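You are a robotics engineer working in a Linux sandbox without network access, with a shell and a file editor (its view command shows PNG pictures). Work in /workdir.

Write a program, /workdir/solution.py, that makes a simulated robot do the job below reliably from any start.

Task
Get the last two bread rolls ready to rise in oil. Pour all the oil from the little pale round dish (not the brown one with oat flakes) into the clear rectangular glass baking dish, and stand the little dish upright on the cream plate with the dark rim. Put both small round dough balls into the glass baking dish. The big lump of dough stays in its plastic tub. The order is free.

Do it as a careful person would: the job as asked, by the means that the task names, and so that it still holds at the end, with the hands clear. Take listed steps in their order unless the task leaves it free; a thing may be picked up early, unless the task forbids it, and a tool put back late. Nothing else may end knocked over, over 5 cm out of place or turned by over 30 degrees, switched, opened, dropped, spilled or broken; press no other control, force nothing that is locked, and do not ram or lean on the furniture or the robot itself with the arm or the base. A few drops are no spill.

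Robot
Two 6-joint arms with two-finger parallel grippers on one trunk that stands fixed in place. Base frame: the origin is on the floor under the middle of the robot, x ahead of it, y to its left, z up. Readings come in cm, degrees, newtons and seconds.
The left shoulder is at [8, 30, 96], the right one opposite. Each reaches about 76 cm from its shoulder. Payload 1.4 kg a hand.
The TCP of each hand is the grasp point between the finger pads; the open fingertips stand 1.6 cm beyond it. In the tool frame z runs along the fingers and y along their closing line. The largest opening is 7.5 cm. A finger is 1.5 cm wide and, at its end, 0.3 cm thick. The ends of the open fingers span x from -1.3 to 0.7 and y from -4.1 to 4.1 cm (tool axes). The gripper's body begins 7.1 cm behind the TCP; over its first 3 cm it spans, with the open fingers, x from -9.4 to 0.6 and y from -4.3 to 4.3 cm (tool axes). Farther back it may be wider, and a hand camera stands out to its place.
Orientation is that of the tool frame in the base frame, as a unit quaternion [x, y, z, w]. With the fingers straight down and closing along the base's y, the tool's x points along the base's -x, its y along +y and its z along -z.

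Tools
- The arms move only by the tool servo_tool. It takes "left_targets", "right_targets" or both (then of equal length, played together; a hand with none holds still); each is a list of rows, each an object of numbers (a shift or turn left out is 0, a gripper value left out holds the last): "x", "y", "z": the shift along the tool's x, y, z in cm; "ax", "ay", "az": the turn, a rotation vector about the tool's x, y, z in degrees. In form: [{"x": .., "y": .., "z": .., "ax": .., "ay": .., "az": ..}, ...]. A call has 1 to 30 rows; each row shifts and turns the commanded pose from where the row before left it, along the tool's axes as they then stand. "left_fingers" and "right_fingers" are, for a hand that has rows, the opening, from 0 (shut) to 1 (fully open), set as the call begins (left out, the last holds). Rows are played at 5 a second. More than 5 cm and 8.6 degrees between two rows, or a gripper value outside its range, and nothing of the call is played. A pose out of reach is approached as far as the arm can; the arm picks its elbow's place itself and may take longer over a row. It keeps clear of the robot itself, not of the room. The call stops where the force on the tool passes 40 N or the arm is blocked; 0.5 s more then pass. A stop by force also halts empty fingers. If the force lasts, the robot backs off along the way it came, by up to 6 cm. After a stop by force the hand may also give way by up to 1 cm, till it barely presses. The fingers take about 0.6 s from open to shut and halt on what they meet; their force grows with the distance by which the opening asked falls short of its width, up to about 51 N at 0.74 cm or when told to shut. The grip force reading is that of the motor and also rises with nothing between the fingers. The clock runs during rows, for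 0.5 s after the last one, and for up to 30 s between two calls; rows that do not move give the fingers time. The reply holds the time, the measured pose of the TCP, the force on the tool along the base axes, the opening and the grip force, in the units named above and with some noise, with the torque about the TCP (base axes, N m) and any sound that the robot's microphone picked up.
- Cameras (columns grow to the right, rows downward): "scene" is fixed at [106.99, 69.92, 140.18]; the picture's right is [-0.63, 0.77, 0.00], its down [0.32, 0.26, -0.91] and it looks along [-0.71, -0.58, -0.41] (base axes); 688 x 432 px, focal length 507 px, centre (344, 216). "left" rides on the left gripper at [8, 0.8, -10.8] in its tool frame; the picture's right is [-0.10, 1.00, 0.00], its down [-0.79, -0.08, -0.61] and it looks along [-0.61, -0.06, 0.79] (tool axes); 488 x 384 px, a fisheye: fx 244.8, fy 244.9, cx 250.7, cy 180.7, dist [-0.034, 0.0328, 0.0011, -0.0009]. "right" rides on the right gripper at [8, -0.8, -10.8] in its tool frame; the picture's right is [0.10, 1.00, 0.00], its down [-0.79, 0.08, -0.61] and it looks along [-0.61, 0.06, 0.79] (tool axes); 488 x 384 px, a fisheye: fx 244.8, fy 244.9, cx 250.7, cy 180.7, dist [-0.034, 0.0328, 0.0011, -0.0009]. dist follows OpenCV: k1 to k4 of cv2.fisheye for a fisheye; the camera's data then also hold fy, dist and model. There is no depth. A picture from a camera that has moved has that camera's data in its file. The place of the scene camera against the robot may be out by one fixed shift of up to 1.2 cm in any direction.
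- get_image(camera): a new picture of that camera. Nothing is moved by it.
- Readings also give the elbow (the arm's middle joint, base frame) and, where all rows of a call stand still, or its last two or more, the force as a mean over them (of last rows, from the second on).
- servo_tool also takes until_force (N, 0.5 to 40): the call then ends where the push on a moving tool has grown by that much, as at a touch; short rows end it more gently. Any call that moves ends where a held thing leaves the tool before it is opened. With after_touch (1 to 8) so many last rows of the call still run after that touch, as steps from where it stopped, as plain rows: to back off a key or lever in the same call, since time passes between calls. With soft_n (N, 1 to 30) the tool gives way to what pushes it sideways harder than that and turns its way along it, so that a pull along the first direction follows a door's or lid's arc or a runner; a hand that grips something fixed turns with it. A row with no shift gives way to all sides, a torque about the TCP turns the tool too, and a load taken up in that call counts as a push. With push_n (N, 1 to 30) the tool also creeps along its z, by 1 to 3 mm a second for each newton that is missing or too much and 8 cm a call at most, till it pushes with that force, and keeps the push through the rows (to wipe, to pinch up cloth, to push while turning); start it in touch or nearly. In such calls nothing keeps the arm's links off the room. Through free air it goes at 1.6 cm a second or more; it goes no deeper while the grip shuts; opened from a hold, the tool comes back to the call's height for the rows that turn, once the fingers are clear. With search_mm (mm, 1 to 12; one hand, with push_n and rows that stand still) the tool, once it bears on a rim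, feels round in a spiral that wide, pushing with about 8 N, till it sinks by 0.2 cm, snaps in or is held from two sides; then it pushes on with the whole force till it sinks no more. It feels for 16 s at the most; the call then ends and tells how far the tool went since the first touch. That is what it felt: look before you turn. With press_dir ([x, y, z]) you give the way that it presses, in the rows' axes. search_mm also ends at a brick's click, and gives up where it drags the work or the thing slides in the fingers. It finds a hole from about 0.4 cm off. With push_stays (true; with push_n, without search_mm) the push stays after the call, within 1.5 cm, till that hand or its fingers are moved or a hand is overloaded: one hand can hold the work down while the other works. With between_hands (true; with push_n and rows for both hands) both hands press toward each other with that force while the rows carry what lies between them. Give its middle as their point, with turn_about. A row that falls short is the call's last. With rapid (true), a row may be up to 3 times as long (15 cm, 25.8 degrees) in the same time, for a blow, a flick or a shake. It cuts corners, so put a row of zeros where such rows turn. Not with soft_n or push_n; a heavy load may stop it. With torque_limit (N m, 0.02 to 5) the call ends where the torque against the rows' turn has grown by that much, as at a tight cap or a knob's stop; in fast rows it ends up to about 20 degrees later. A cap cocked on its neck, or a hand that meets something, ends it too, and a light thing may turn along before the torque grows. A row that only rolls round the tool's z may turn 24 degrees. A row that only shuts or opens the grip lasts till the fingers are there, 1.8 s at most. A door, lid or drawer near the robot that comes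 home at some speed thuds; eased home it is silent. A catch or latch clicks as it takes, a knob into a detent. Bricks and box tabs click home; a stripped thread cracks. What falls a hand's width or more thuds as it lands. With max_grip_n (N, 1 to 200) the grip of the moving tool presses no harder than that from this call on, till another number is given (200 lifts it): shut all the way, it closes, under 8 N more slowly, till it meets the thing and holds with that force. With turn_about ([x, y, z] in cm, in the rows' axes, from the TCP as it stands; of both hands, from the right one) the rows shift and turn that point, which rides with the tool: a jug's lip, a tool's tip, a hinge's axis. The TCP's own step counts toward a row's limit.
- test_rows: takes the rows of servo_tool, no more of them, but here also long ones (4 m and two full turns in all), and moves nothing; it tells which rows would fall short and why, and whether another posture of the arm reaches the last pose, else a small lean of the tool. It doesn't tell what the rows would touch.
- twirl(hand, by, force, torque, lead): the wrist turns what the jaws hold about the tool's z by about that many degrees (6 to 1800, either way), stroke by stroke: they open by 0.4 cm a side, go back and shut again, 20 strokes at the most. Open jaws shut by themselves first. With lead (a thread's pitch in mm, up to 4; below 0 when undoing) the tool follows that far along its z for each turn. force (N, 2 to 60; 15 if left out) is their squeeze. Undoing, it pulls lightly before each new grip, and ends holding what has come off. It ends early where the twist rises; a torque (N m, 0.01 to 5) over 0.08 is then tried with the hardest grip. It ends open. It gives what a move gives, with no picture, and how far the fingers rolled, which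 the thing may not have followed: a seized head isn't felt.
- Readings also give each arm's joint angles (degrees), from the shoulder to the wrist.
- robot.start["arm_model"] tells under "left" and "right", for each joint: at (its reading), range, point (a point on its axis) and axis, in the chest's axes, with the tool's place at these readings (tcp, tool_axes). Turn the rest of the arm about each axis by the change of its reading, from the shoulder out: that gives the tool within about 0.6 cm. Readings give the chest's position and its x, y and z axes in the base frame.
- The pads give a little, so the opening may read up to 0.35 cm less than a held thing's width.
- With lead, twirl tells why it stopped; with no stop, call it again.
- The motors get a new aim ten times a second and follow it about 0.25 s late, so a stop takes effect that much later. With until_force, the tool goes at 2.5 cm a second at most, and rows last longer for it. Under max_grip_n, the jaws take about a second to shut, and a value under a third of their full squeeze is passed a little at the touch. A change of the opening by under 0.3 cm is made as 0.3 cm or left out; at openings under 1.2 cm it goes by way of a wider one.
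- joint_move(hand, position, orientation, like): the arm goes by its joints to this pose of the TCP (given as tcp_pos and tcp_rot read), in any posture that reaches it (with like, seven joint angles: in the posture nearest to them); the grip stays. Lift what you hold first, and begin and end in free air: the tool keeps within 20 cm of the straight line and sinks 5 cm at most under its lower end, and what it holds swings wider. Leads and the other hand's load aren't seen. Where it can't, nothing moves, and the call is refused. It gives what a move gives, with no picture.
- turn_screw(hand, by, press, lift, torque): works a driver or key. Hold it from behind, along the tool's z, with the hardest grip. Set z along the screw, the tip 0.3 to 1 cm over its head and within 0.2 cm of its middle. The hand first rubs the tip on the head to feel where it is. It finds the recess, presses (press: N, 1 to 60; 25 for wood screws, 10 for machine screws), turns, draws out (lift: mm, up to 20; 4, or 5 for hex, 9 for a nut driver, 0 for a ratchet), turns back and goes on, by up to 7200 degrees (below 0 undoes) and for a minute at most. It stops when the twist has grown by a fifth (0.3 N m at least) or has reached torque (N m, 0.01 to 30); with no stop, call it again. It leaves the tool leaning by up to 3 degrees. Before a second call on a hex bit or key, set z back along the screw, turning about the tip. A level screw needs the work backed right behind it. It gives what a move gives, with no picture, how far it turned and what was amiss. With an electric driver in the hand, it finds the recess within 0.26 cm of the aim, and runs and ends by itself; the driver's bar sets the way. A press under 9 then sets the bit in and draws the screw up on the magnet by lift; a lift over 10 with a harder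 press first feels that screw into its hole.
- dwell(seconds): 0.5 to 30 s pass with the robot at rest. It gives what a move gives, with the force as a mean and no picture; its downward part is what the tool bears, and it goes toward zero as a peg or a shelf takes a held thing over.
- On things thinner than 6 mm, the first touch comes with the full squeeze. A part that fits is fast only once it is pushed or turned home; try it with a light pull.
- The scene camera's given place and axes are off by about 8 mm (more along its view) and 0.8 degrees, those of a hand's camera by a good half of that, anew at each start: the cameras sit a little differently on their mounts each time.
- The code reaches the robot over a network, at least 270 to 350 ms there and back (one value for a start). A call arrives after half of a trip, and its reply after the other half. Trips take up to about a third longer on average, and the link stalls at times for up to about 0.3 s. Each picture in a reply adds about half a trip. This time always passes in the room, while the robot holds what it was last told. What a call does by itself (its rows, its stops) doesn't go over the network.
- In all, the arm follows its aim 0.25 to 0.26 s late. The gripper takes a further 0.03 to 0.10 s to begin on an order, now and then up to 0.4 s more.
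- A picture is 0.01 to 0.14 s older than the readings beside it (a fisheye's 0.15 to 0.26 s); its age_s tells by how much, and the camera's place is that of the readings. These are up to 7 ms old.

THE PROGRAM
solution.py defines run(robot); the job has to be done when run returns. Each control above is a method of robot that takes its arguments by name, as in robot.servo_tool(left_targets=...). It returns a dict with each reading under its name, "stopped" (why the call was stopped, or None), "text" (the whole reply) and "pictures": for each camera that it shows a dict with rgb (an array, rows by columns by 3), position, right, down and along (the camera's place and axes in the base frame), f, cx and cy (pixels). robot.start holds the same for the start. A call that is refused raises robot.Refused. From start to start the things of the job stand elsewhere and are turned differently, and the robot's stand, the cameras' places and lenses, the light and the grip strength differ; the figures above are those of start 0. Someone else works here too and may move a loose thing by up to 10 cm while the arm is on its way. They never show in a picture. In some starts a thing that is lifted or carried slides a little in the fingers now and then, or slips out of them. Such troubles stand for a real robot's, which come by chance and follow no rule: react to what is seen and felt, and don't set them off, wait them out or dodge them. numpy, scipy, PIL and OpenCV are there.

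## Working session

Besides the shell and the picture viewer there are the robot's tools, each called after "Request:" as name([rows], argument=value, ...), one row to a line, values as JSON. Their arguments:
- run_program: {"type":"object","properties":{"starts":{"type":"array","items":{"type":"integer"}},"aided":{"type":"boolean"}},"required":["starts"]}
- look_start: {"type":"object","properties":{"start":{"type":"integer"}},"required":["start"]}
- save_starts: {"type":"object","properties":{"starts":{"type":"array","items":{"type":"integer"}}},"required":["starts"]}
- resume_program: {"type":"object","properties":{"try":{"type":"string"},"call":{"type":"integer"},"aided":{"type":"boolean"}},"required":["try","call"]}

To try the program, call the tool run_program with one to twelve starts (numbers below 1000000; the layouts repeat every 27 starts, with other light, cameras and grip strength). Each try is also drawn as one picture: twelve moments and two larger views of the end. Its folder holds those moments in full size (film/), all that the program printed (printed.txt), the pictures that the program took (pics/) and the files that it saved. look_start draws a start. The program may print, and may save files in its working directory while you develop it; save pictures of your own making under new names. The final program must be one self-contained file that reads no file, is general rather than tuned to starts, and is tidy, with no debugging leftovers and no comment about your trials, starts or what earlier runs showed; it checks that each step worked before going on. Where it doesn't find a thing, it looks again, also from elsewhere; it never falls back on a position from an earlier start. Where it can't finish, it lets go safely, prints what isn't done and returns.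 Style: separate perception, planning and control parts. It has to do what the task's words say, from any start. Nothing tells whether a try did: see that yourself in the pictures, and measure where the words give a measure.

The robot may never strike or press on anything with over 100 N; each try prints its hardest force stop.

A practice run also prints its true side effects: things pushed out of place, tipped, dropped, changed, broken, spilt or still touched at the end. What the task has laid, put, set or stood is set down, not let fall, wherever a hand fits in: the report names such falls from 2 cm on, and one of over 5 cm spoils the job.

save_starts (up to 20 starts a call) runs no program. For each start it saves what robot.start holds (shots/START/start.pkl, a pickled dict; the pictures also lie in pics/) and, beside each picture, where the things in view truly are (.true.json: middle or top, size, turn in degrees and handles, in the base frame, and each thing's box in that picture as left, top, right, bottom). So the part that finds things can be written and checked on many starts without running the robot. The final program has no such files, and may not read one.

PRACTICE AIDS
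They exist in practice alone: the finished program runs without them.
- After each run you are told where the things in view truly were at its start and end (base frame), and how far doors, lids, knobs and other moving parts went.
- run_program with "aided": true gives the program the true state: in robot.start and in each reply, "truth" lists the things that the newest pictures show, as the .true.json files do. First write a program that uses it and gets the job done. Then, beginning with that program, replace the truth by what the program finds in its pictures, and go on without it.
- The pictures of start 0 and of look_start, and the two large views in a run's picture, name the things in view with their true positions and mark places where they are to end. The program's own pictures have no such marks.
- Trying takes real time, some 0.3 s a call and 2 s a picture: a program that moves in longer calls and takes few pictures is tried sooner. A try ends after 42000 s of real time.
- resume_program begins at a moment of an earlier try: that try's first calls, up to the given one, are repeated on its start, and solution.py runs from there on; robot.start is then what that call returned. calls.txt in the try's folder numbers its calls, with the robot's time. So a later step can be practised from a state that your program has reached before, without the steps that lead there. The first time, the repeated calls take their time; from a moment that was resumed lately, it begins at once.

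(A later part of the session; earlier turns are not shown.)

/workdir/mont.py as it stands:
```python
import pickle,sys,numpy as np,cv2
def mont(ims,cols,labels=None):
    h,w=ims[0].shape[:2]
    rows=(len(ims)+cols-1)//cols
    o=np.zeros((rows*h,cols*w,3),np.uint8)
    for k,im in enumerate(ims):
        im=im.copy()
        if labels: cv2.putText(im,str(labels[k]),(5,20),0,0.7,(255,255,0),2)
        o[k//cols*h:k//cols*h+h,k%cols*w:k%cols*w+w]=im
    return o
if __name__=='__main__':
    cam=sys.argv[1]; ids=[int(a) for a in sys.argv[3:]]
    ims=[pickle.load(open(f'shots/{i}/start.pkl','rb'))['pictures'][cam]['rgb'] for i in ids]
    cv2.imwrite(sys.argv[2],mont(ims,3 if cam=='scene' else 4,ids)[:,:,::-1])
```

View /workdir/v/a.png

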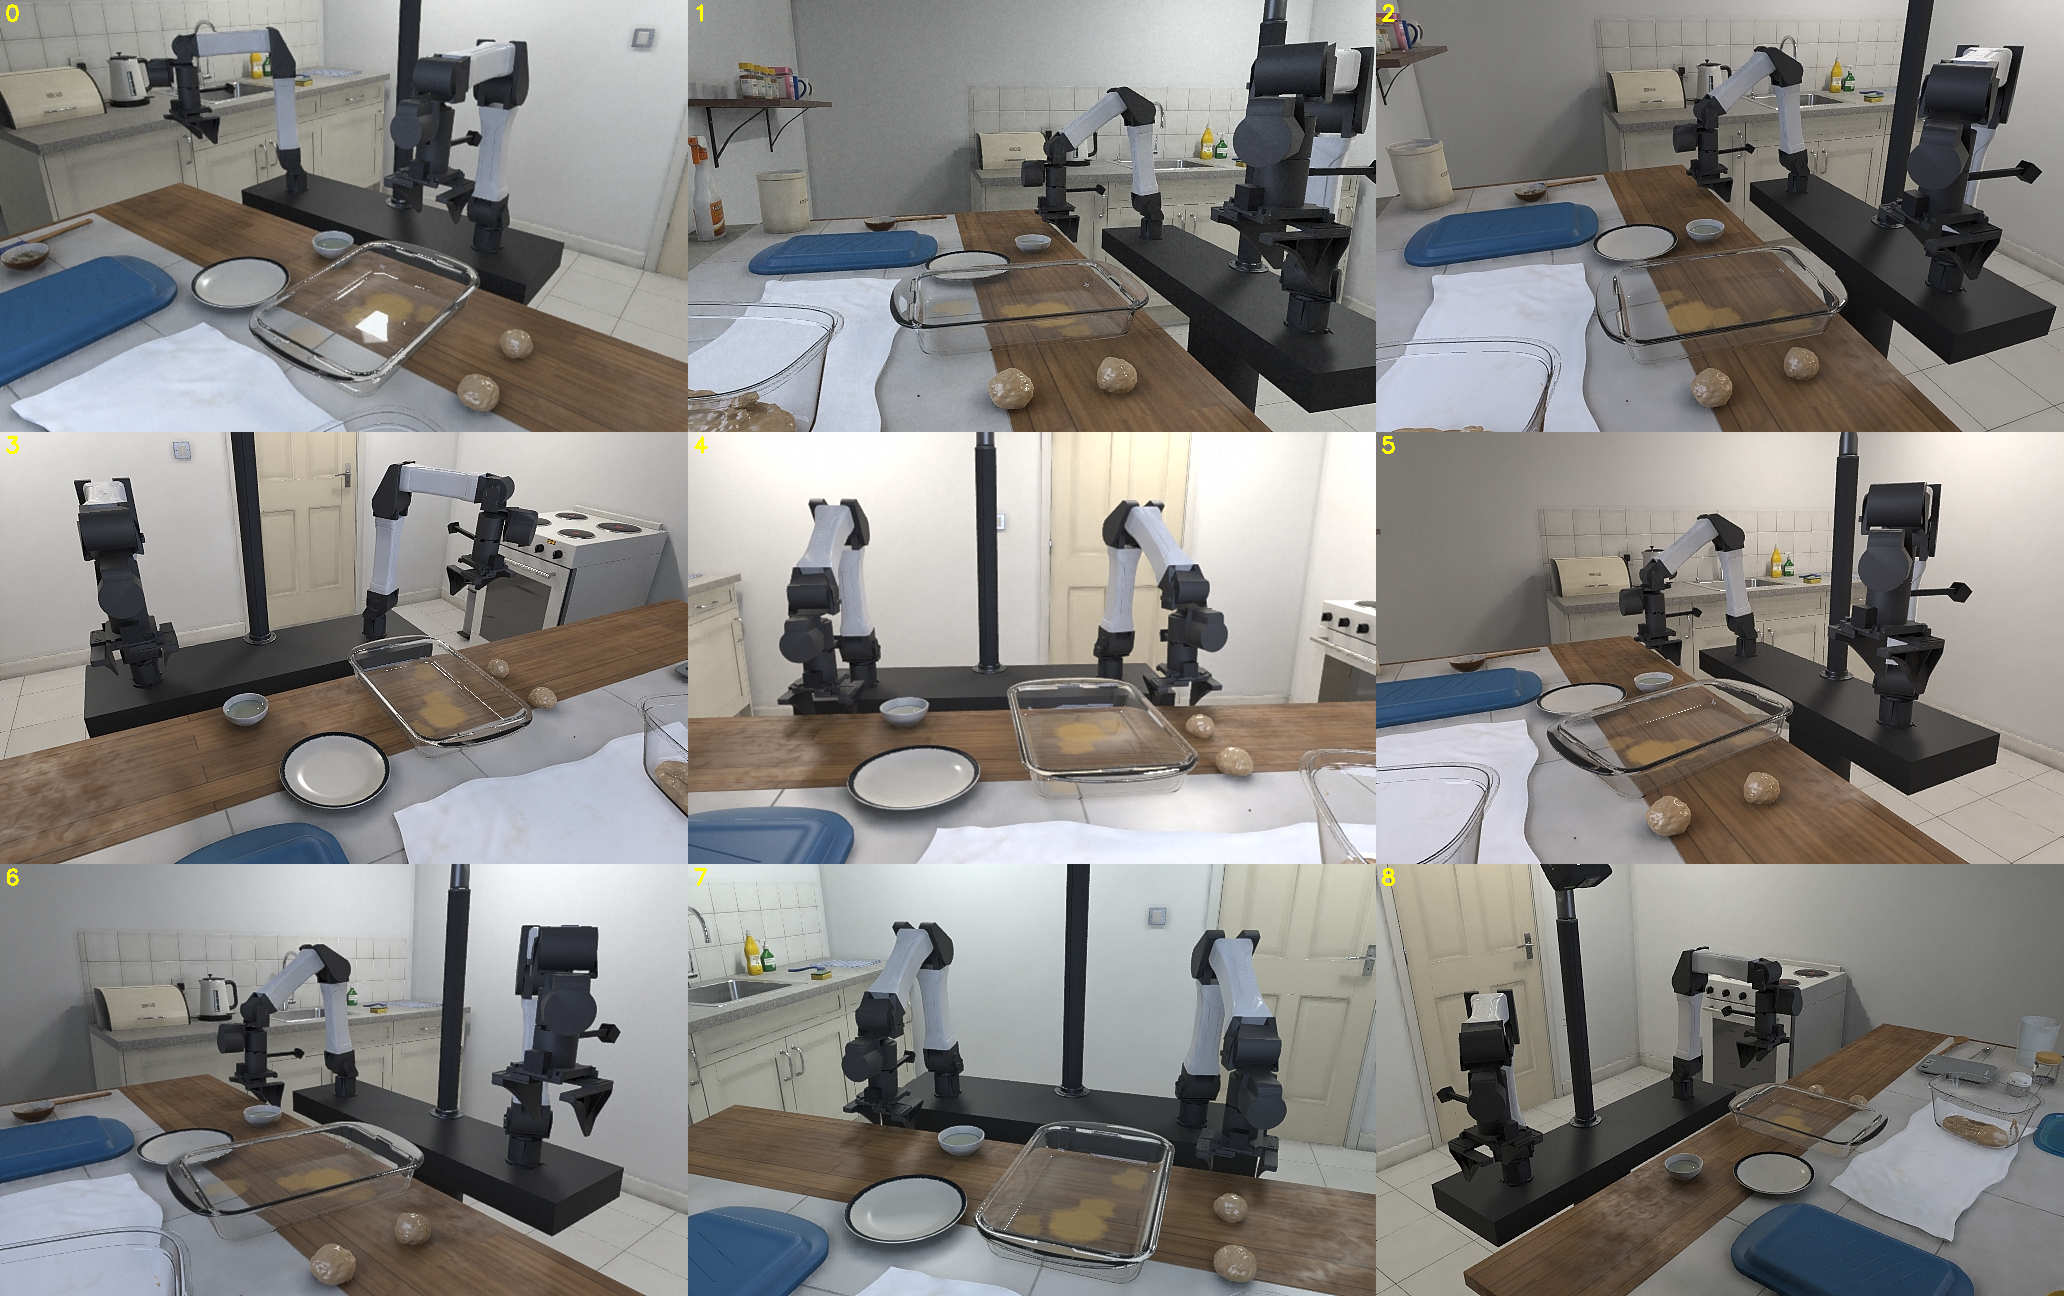

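View /workdir/v/b.png

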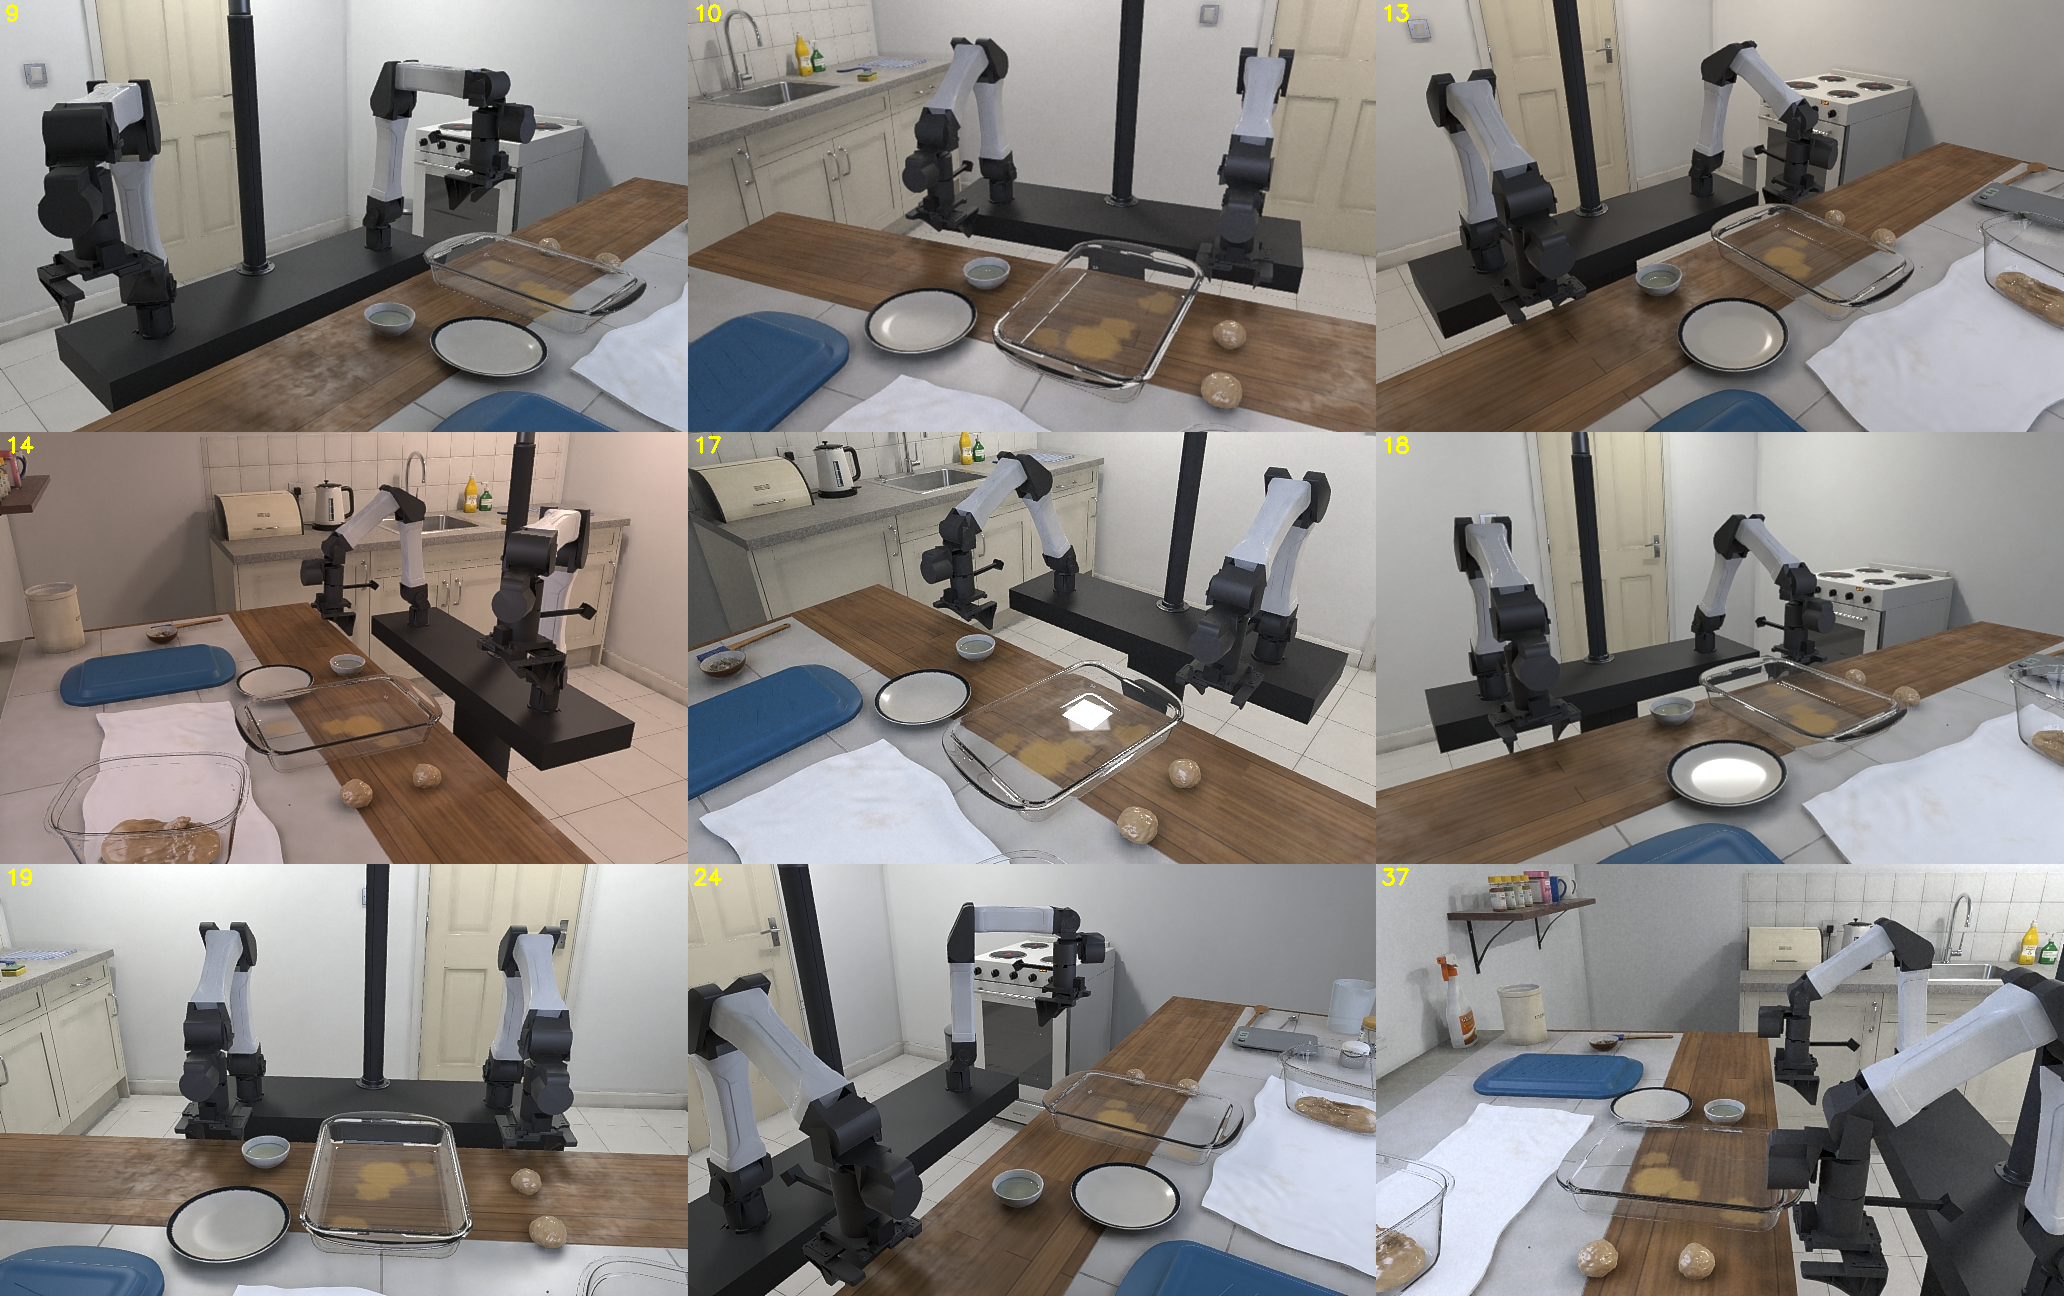

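```bash
cd /workdir; python3 mont.py left v/a.png 0 1 3 4 8 9 10 17 18 19 24 27; python3 mont.py right v/b.png 0 1 3 4 8 9 10 17 18 19 24 30; python3 - <<'E'
import pickle,cv2,json,numpy as np
from mont import mont
ims=[]
for i in [0,3,4,7,9,10,13,18,19,24,22,23]:
    s=pickle.load(open(f'shots/{i}/start.pkl','rb'))
    t=json.load(open(f'shots/{i}/pics/000_scene.true.json'))['things']
    b=t[0]['box']; cx=(b[0]+b[2])//2; cy=(b[1]+b[3])//2
    ims.append(cv2.resize(s['pictures']['scene']['rgb'][cy-30:cy+30,cx-40:cx+40],None,fx=6,fy=6,interpolation=cv2.INTER_CUBIC))
cv2.imwrite('v/c.png',mont(ims,4)[:,:,::-1])
E
```

```text
(no output)
```

View /workdir/v/a.png

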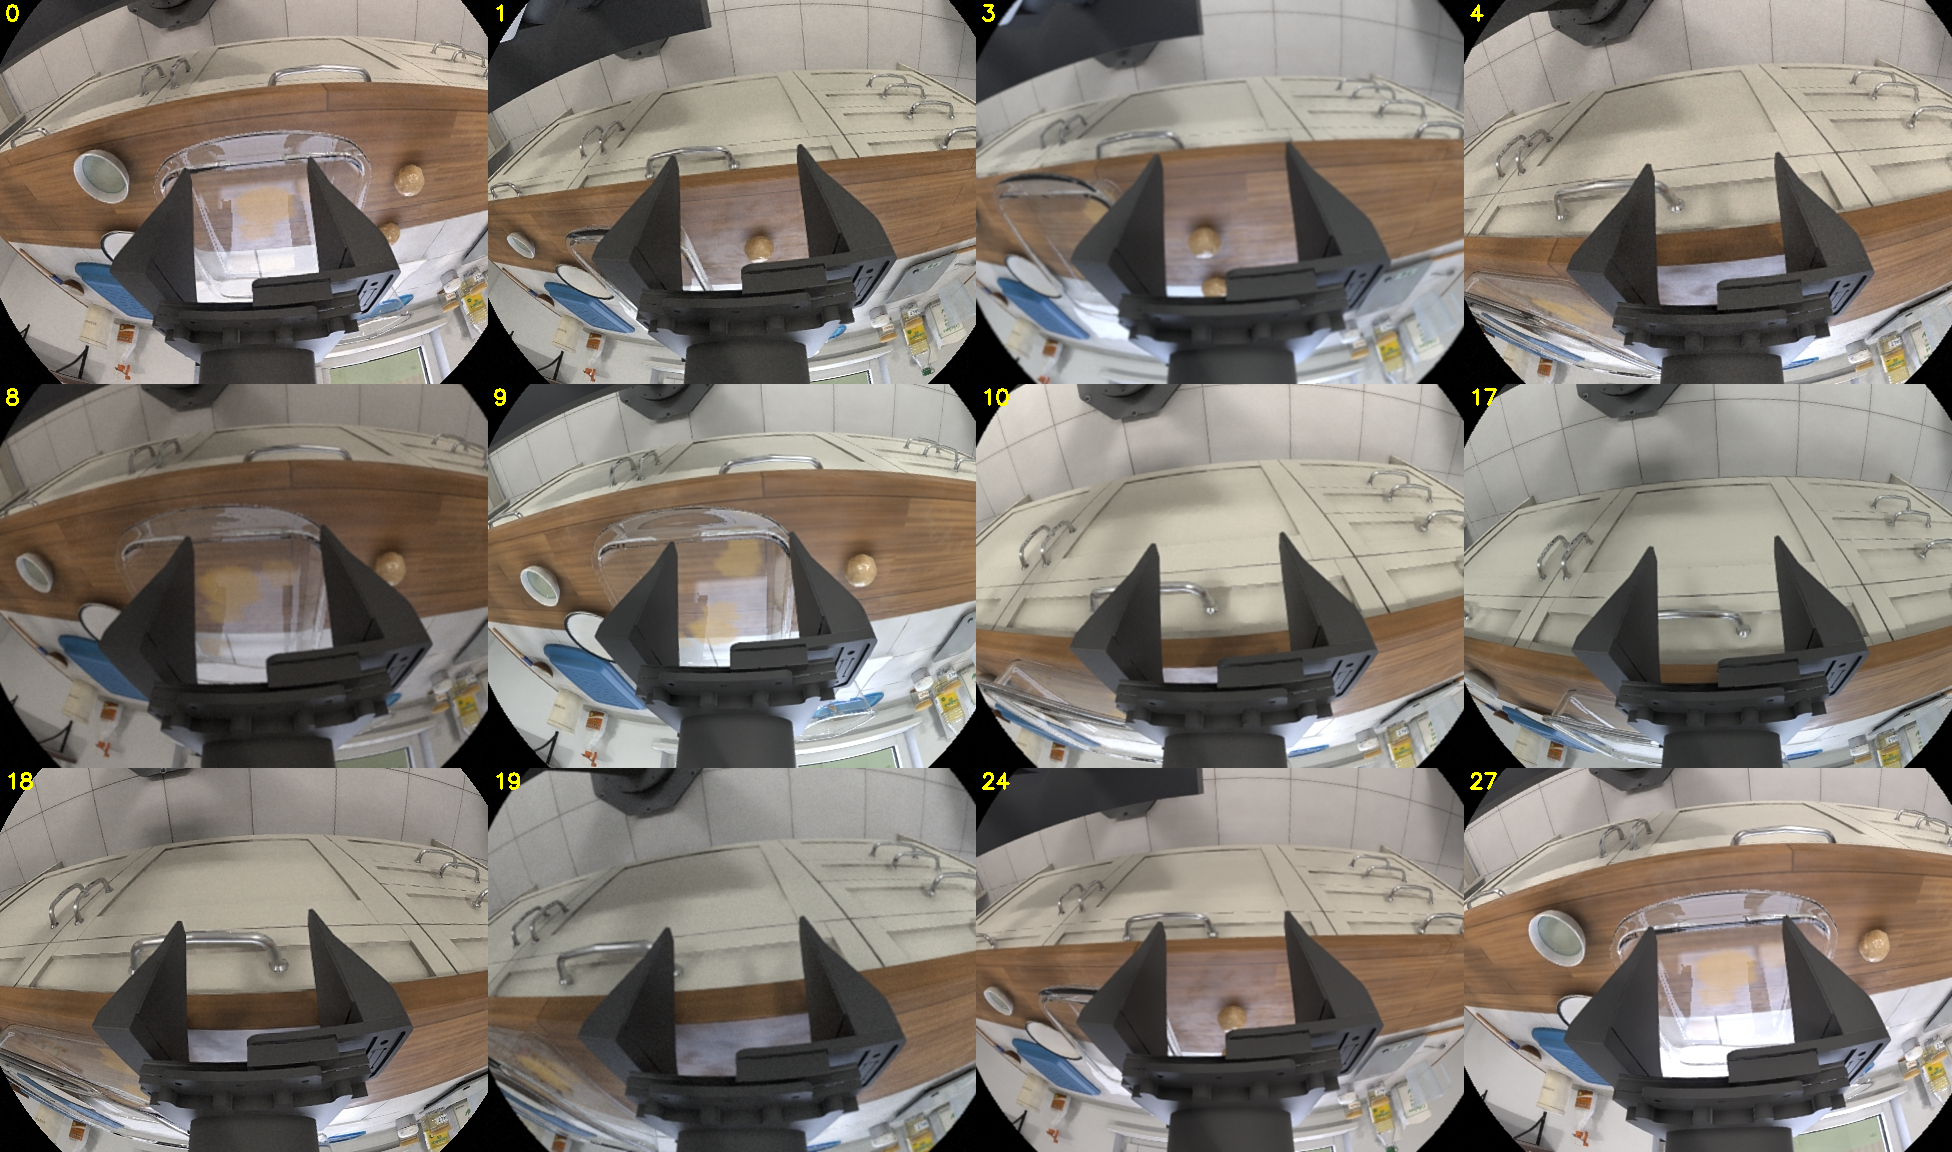

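View /workdir/v/c.png

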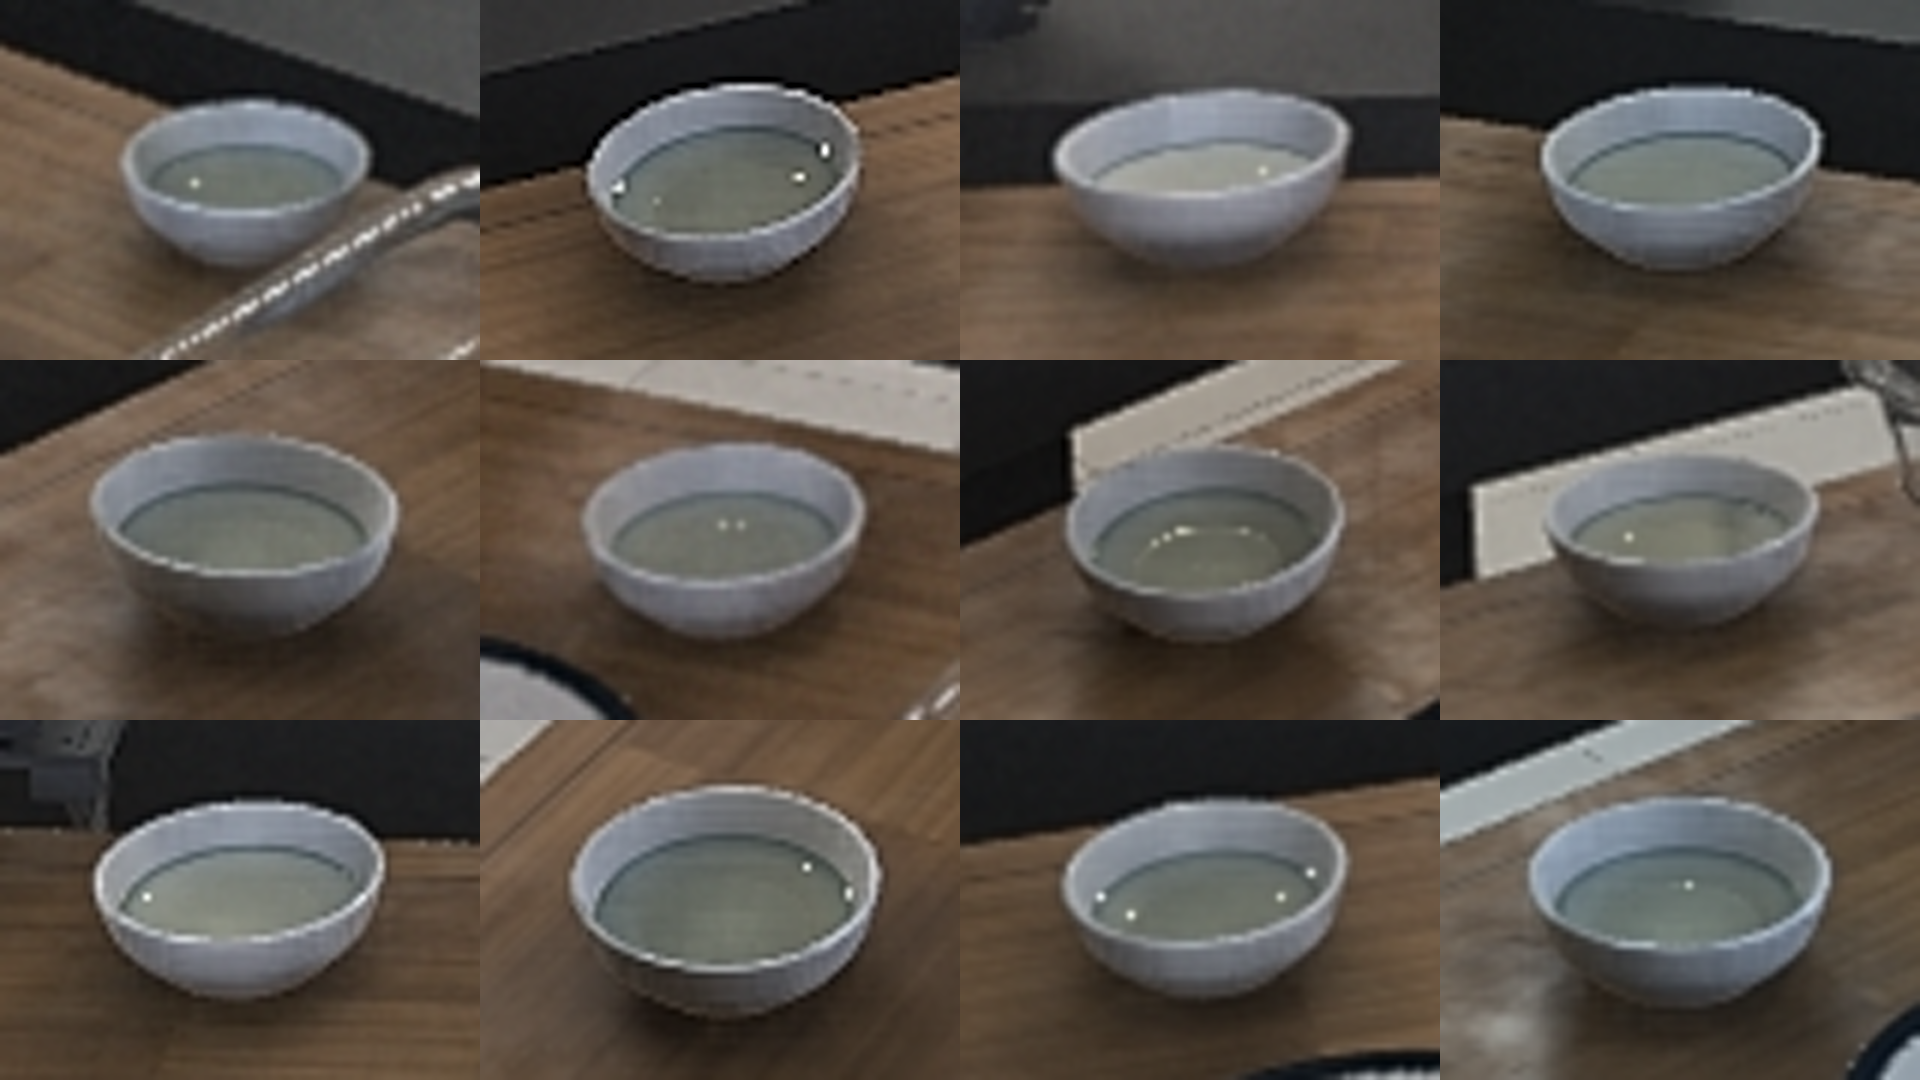

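```bash
cd /workdir; cat > kin.py <<'E'
import numpy as np
from scipy.spatial.transform import Rotation as Rot
def rv(v): return Rot.from_rotvec(np.asarray(v,float),degrees=True).as_matrix()
def skew(a): return np.array([[0,-a[2],a[1]],[a[2],0,-a[0]],[-a[1],a[0],0.]])
class Kin:
    def __init__(s,start,hand):
        m=start['arm_model'][hand]
        s.idx=[i for i,a in enumerate(m['axis']) if np.linalg.norm(a)>0.5]
        c=np.array(start['chest position'])
        s.at=np.array(m['at'])[s.idx]; s.rng=np.array(m['range'])[s.idx]
        s.pt=np.array(m['point'])[s.idx]+c
        s.ax=np.array(m['axis'])[s.idx]; s.ax/=np.linalg.norm(s.ax,axis=1)[:,None]
        s.p0=np.array(m['tcp'])+c; s.R0=Rot.from_matrix(np.array(m['tool_axes']).T).as_matrix()
        s.K=[skew(a) for a in s.ax]
    def fk(s,q,full=False):
        R=np.eye(3); t=np.zeros(3); P=[];A=[]
        for i,d in enumerate(np.radians(q-s.at)):
            P.append(R@s.pt[i]+t); A.append(R@s.ax[i])
            Ri=np.eye(3)+np.sin(d)*s.K[i]+(1-np.cos(d))*s.K[i]@s.K[i]
            t=t+R@(s.pt[i]-Ri@s.pt[i]); R=R@Ri
        if full: return R@s.p0+t,R@s.R0,np.array(P),np.array(A)
        return R@s.p0+t,R@s.R0
    def ik(s,p,R,q=None,margin=0):
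        q=(s.at if q is None else q).copy()
        for it in range(100):
            pp,RR,P,A=s.fk(q,True)
            e=np.r_[p-pp,20*Rot.from_matrix(R@RR.T).as_rotvec()]
            if np.linalg.norm(e)<0.02: return q,0
            J=np.r_[np.cross(A,pp-P).T,20*A.T]
            d=np.degrees(np.linalg.solve(J.T@J+1.0*np.eye(6),J.T@e))
            d*=min(1,20/np.abs(d).max())
            q=np.clip(q+d,s.rng[:,0]+margin,s.rng[:,1]-margin)
        return q,np.linalg.norm(e)
DOWN=np.diag([-1.,1,-1])
def tool(az,tilt,roll=0):
    return rv([0,0,az])@rv([0,-tilt,0])@DOWN@rv([0,0,roll])
E
python3 - <<'E'
import pickle,numpy as np
from kin import *
np.set_printoptions(precision=1,suppress=True)
s=pickle.load(open('shots/0/start.pkl','rb'))
L=Kin(s,'left');R=Kin(s,'right')
for i in [1,4,17,18]:
    t=pickle.load(open(f'shots/{i}/start.pkl','rb'))
    for h,K in (('left',L),('right',R)):
        q=np.array(t[h+'_joint angles'])[K.idx]
        print(i,h,q,K.fk(q)[0],t[h+'_tcp_pos'])
print(tool(0,45))
for z in (91.7,93,100,108):
  for roll in (0,30,90):
    out=[]
    for tilt in (0,10,20,30,35,40,45,50,55,60,80):
        q=None;best=None
        for x in np.arange(40,90,0.5):
            q,e=L.ik(np.array([x,30,z]),tool(0,tilt,roll),q)
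            if e==0: best=(x,q)
            elif best: break
        out.append(f"{tilt}:{best[0]-6 if best else None}")
    print(z,roll,' '.join(out),best[1])
E
```

```text
1 left [-36.2   1.4  90.8  87.5  90.5 -35.9] [ 23.7  46.3 103.4] [23.69, 46.3, 103.45]
1 right [  0.1   7.9 118.3  53.4  89.7  -0.3] [ 30.7 -29.9  88.4] [30.71, -29.88, 88.45]
4 left [-15.4   7.2 119.   53.7  90.4 -15.9] [29.2 37.8 88.5] [29.18, 37.76, 88.51]
4 right [ -0.3   7.9 118.4  53.6  89.6  -0.2] [ 30.6 -30.   88.4] [30.56, -30.05, 88.47]
17 left [ -0.1   7.9 118.2  53.6  90.4  -0.3] [30.7 30.2 88.5] [30.71, 30.17, 88.5]
17 right [-0.3 26.8 93.3 59.9 90.4 -0.4] [ 39.7 -30.3  88.4] [39.71, -30.31, 88.44]
18 left [-0.3 27.1 94.6 57.6 90.3 -0.4] [39.9 30.3 87.6] [39.88, 30.3, 87.62]
18 right [ 0.3 26.7 93.4 60.  89.6 -0.3] [ 39.6 -29.7  88.5] [39.63, -29.72, 88.45]
[[-0.7  0.   0.7]
 [ 0.   1.   0. ]
 [-0.7  0.  -0.7]]
91.7 0 0:44.0 10:49.0 20:53.5 30:58.0 35:60.5 40:62.5 45:65.0 50:67.0 55:69.0 60:70.5 80:76.0 [-0.  78.7 27.2 -6.  90.  -0. ]
91.7 30 0:44.5 10:49.5 20:54.0 30:58.5 35:61.0 40:63.0 45:65.5 50:67.5 55:69.5 60:71.0 80:76.0 [  2.1  78.5  29.   -7.5  92.  -29.6]
91.7 90 0:48.5 10:53.5 20:58.0 30:62.5 35:64.5 40:66.5 45:68.5 50:70.5 55:72.0 60:73.5 80:77.0 [  4.1  86.2  21.8  -8.   94.1 -89.3]
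93 0 0:43.0 10:48.5 20:53.0 30:57.5 35:60.0 40:62.0 45:64.5 50:66.5 55:68.5 60:70.5 80:76.0 [-0.  78.7 24.4 -3.  90.  -0. ]
93 30 0:43.5 10:49.0 20:53.5 30:58.0 35:60.5 40:62.5 45:65.0 50:67.0 55:69.0 60:71.0 80:76.0 [  2.1  77.9  27.2  -5.1  92.  -29.6]
93 90 0:47.5 10:53.0 20:57.5 30:62.0 35:64.0 40:66.5 45:68.5 50:70.0 55:72.0 60:73.0 80:77.0 [  4.1  84.9  21.5  -6.4  94.1 -89.3]
100 0 0:35.0 10:43.5 20:49.0 30:54.0 35:56.5 40:59.0 45:61.5 50:63.5 55:66.0 60:68.0 80:74.5 [-0.  68.3 29.3  2.5 90.  -0. ]
100 30 0:36.0 10:44.0 20:50.0 30:54.5 35:57.0 40:59.5 45:62.0 50:64.0 55:66.5 60:68.5 80:75.0 [  2.1  71.9  23.3   4.7  92.1 -29.6]
100 90 0:39.5 10:48.0 20:54.0 30:59.0 35:61.0 40:63.5 45:65.5 50:68.0 55:69.5 60:71.5 80:76.0 [  4.2  73.3  29.2  -2.4  94.1 -89.3]
108 0 0:None 10:None 20:40.5 30:48.0 35:50.5 40:53.5 45:56.0 50:59.0 55:61.5 60:64.0 80:72.0 [-0. 61. 25. 14. 90. -0.]
108 30 0:None 10:None 20:41.5 30:48.5 35:51.5 40:54.0 45:57.0 50:59.5 55:62.0 60:64.5 80:72.5 [  2.2  64.2  20.   15.8  92.2 -29.6]
108 90 0:None 10:None 20:46.5 30:53.5 35:56.0 40:58.5 45:61.5 50:63.5 55:66.0 60:68.0 80:74.5 [  4.3  70.   17.4  12.6  94.2 -89.3]
```

```bash
cd /workdir; cat > rec.py <<'E'
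import pickle as _pk
class Rec:
    """development only: logs every call and reply"""
    def __init__(s,r):
        s._r=r; s.start=r.start; s.Refused=r.Refused; s.log=[('start',{},r.start)]
    def __getattr__(s,n):
        f=getattr(s._r,n)
        def g(*a,**k):
            o=f(*a,**k); s.log.append((n,dict(k,_a=a),o)); return o
        return g
    def save(s):
        _pk.dump(s.log,open('log.pkl','wb'))
E
cat kin.py rec.py > solution.py; cat >> solution.py <<'E'
np.set_printoptions(precision=2,suppress=True)
def rows(p0,R0,p1,R1,step=3,ang=6):
    w=Rot.from_matrix(R0.T@R1).as_rotvec(degrees=True)
    n=int(max(1,np.ceil(np.linalg.norm(p1-p0)/step),np.ceil(np.linalg.norm(w)/ang)))
    out=[];R=R0
    for i in range(n):
        d=R.T@(p1-p0)/n
        out.append(dict(zip(['x','y','z','ax','ay','az'],map(float,np.r_[d,w/n]))))
        R=R@rv(w/n)
    return out
def run(robot):
    robot=Rec(robot)
    try: go(robot)
    finally: robot.save()
def go(robot):
    s=robot.start
    cmd={h:(np.array(s[h+'_tcp_pos']),Rot.from_quat(s[h+'_tcp_rot']).as_matrix()) for h in('left','right')}
    def mv(h,p,R,**k):
        p=np.array(p,float)
        r=robot.servo_tool(**{h+'_targets':rows(*cmd[h],p,R)},**k)
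        cmd[h]=(p,R)
        Rm=Rot.from_quat(r[h+'_tcp_rot']).as_matrix()
        print(h,'t',r['time_s'],'cmd',p,'err',np.array(r[h+'_tcp_pos'])-p,Rot.from_matrix(Rm@R.T).as_rotvec(degrees=True),'F',r[h+'_wrist_force'],r['stopped'],list(r['pictures']))
        return r
    for i in range(2): r=mv('left',*cmd['left'])
    print(r['text']); print(r.keys())
    print(robot.test_rows(left_targets=[{'z':-15},{'x':-60}]))
    for h in cmd:
        mv(h,[*cmd[h][0][:2],106],cmd[h][1])
    mv('left',[40,32,112],tool(0,15))
    r=robot.get_image(camera='left'); print(r['text'],r.keys())
    mv('left',[42,32,116],tool(0,30))
    robot.get_image(camera='left')
    mv('left',[50,32,108],tool(0,30))
    robot.get_image(camera='left')
    for i in range(2): r=mv('left',*cmd['left'])
    mv('left',[38,40,110],tool(10,10))
    robot.get_image(camera='left')
    mv('right',[38,-18,112],tool(20,15))
    robot.get_image(camera='right')
    mv('right',[42,-15,106],tool(20,40))
    robot.get_image(camera='right')
    r=robot.dwell(seconds=1); print(r['text'])
    robot.get_image(camera='scene')
E
```

```text
(no output)
```

Request:
run_program(starts=[17], aided=true)

```text
start 17: the program ran to its end; ended at 24 s after 21 calls; force stops 0; side effects: none; picture: runs/003_start17/film.png
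truly, at the start (base frame, cm): oil dish middle [53.9, -15.5, 91.5], turned 51.0 degrees; glass baking dish middle [63.8, 17.9, 92.7], turned 172.0 degrees; side plate middle [72.0, -10.0, 90.9], turned -90.0 degrees; dough ball middle [70.9, 36.1, 91.5]; glass dish top [63.8, 17.9, 90.5], turned 172.0 degrees; dough ball middle [58.0, 35.9, 91.5]; right bench cupboard drawer middle [70.0, -35.0, 77.9], slid to 0.0 (shut 0.0, open 47.5); middle bench cupboard drawer middle [70.0, 25.0, 77.9], slid to 0.0 (shut 0.0, open 47.5)
truly, at the end (base frame, cm): oil dish middle [53.9, -15.5, 91.5], turned 51.0 degrees; glass baking dish middle [63.8, 17.9, 92.7], turned 172.0 degrees; side plate middle [72.0, -10.0, 90.9], turned -90.0 degrees; dough ball middle [70.9, 36.1, 91.5]; glass dish top [63.8, 17.9, 90.5], turned 172.0 degrees; dough ball middle [58.0, 35.9, 91.5]; right bench cupboard drawer middle [70.0, -35.0, 77.9], slid to 0.0 (shut 0.0, open 47.5)
truly, parts that move: right bench cupboard drawer slides from 0 (shut) to 475 (open) mm: 0 at the start, 0 to 0 on the way, 0 at the end; middle bench cupboard drawer slides from 0 (shut) to 475 (open) mm: 0 at the start, 0 to 0 on the way, 0 at the end
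63.8, 17.9, 90.5], 'size': [28.8, 18.2], 'yaw': 172.0}, {'name': 'dough ball', 'centre': [58.0, 35.9, 91.5], 'corners': [[60.3, 35.8, 91.1], [57.9, 38.3, 91.1], [55.6, 36.0, 91.2], [57.9, 33.5, 91.1]], 'top_z': 93.3}, {'name': 'right bench cupboard drawer', 'centre': [70.0, -35.0, 77.9], 'handles': [[45.3, -35.0, 79.7]], 'moves': 'slides', 'axis': [-1.0, 0.0, 0.0], 'now': 0.0, 'shut_open': [0.0, 47.5]}, {'name': 'middle bench cupboard drawer', 'centre': [70.0, 25.0, 77.9], 'handles': [[45.3, 25.0, 79.7]], 'moves': 'slides', 'axis': [-1.0, 0.0, 0.0], 'now': 0.0, 'shut_open': [0.0, 47.5]}], 'pictures': {}}
left t 4.3 cmd [ 30.71  30.17 106.  ] err [-0.12  0.04 -2.66] [0. 0. 0.] F [-2.3, -0.3, -2.6] None []
right t 6.2 cmd [ 39.71 -30.31 106.  ] err [-0.08 -0.03 -5.12] [0. 0. 0.] F [-2.2, -0.2, -1.8] None []
left t 7.5 cmd [ 40.  32. 112.] err [-6.39 -1.3  -6.74] [0.45 9.16 0.06] F [-5.5, -1.8, -4.3] None []
taken dict_keys(['stopped', 'text', 'taken', 'truth', 'pictures'])
left t 9.4 cmd [ 42.  32. 116.] err [-5.78 -1.24 -7.52] [ 0.5  10.55 -0.1 ] F [-2.1, -0.7, -4.7] None []
left t 11.6 cmd [ 50.  32. 108.] err [-7.03 -1.18 -7.82] [ 0.61  8.68 -0.07] F [0.2, 0.6, 0.8] None []
left t 13.2 cmd [ 50.  32. 108.] err [-7.03 -1.17 -7.83] [ 0.61  8.68 -0.07] F [-0.3, -0.2, 0.8] None []
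left t 14.3 cmd [ 50.  32. 108.] err [-7.04 -1.17 -7.84] [ 0.61  8.68 -0.07] F [-0.4, 0.1, 2.3] None []
left t 16.2 cmd [ 38.  40. 110.] err [-6.44 -1.46 -6.8 ] [-0.2   9.64 -0.12] F [-2.5, -3.6, -3.4] None []
right t 18.6 cmd [ 38. -18. 112.] err [-0.18 -0.06 -5.55] [-0.15  1.1  -0.02] F [-3.1, -2.3, -4.7] None []
right t 21.0 cmd [ 42. -15. 106.] err [ 0.05 -0.1  -5.12] [-0.17  0.3   0.19] F [5.2, 0.5, 3.0] None []
time_s: 23.4
left_tcp_pos: [31.54, 38.57, 103.23]
left_tcp_rot: [-0.085, 0.996, 0.013, 0.003]
left_wrist_force: [0.4, -0.7, -1.6]
left_mean force: [0.4, -0.45, -1.18]
left_moment: [-0.02, -0.02, 0.07]
left_gripper_width: 7.49
left_grasp_force: 0.0
left_joint angles: [-16.5, 9.4, 0.0, 82.4, 87.5, 91.5, -6.8]
left_elbow: [12.01, 31.79, 121.99]
right_tcp_pos: [42.04, -15.1, 100.87]
right_tcp_rot: [-0.165, 0.926, 0.059, 0.334]
right_wrist_force: [3.6, 0.6, 2.1]
right_mean force: [3.21, 0.69, 1.39]
right_moment: [-0.03, 0.05, 0.05]
right_gripper_width: 7.49
right_grasp_force: 0.0
right_joint angles: [23.0, -0.4, 0.0, 104.6, 36.0, 91.9, 2.1]
right_elbow: [7.68, -29.3, 122.42]
chest position: [0.01, -0.01, 95.99]
chest axes: [[1.0, 0.0, 0.0], [0.0, 1.0, 0.0], [0.0, 0.0, 1.0]]
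```

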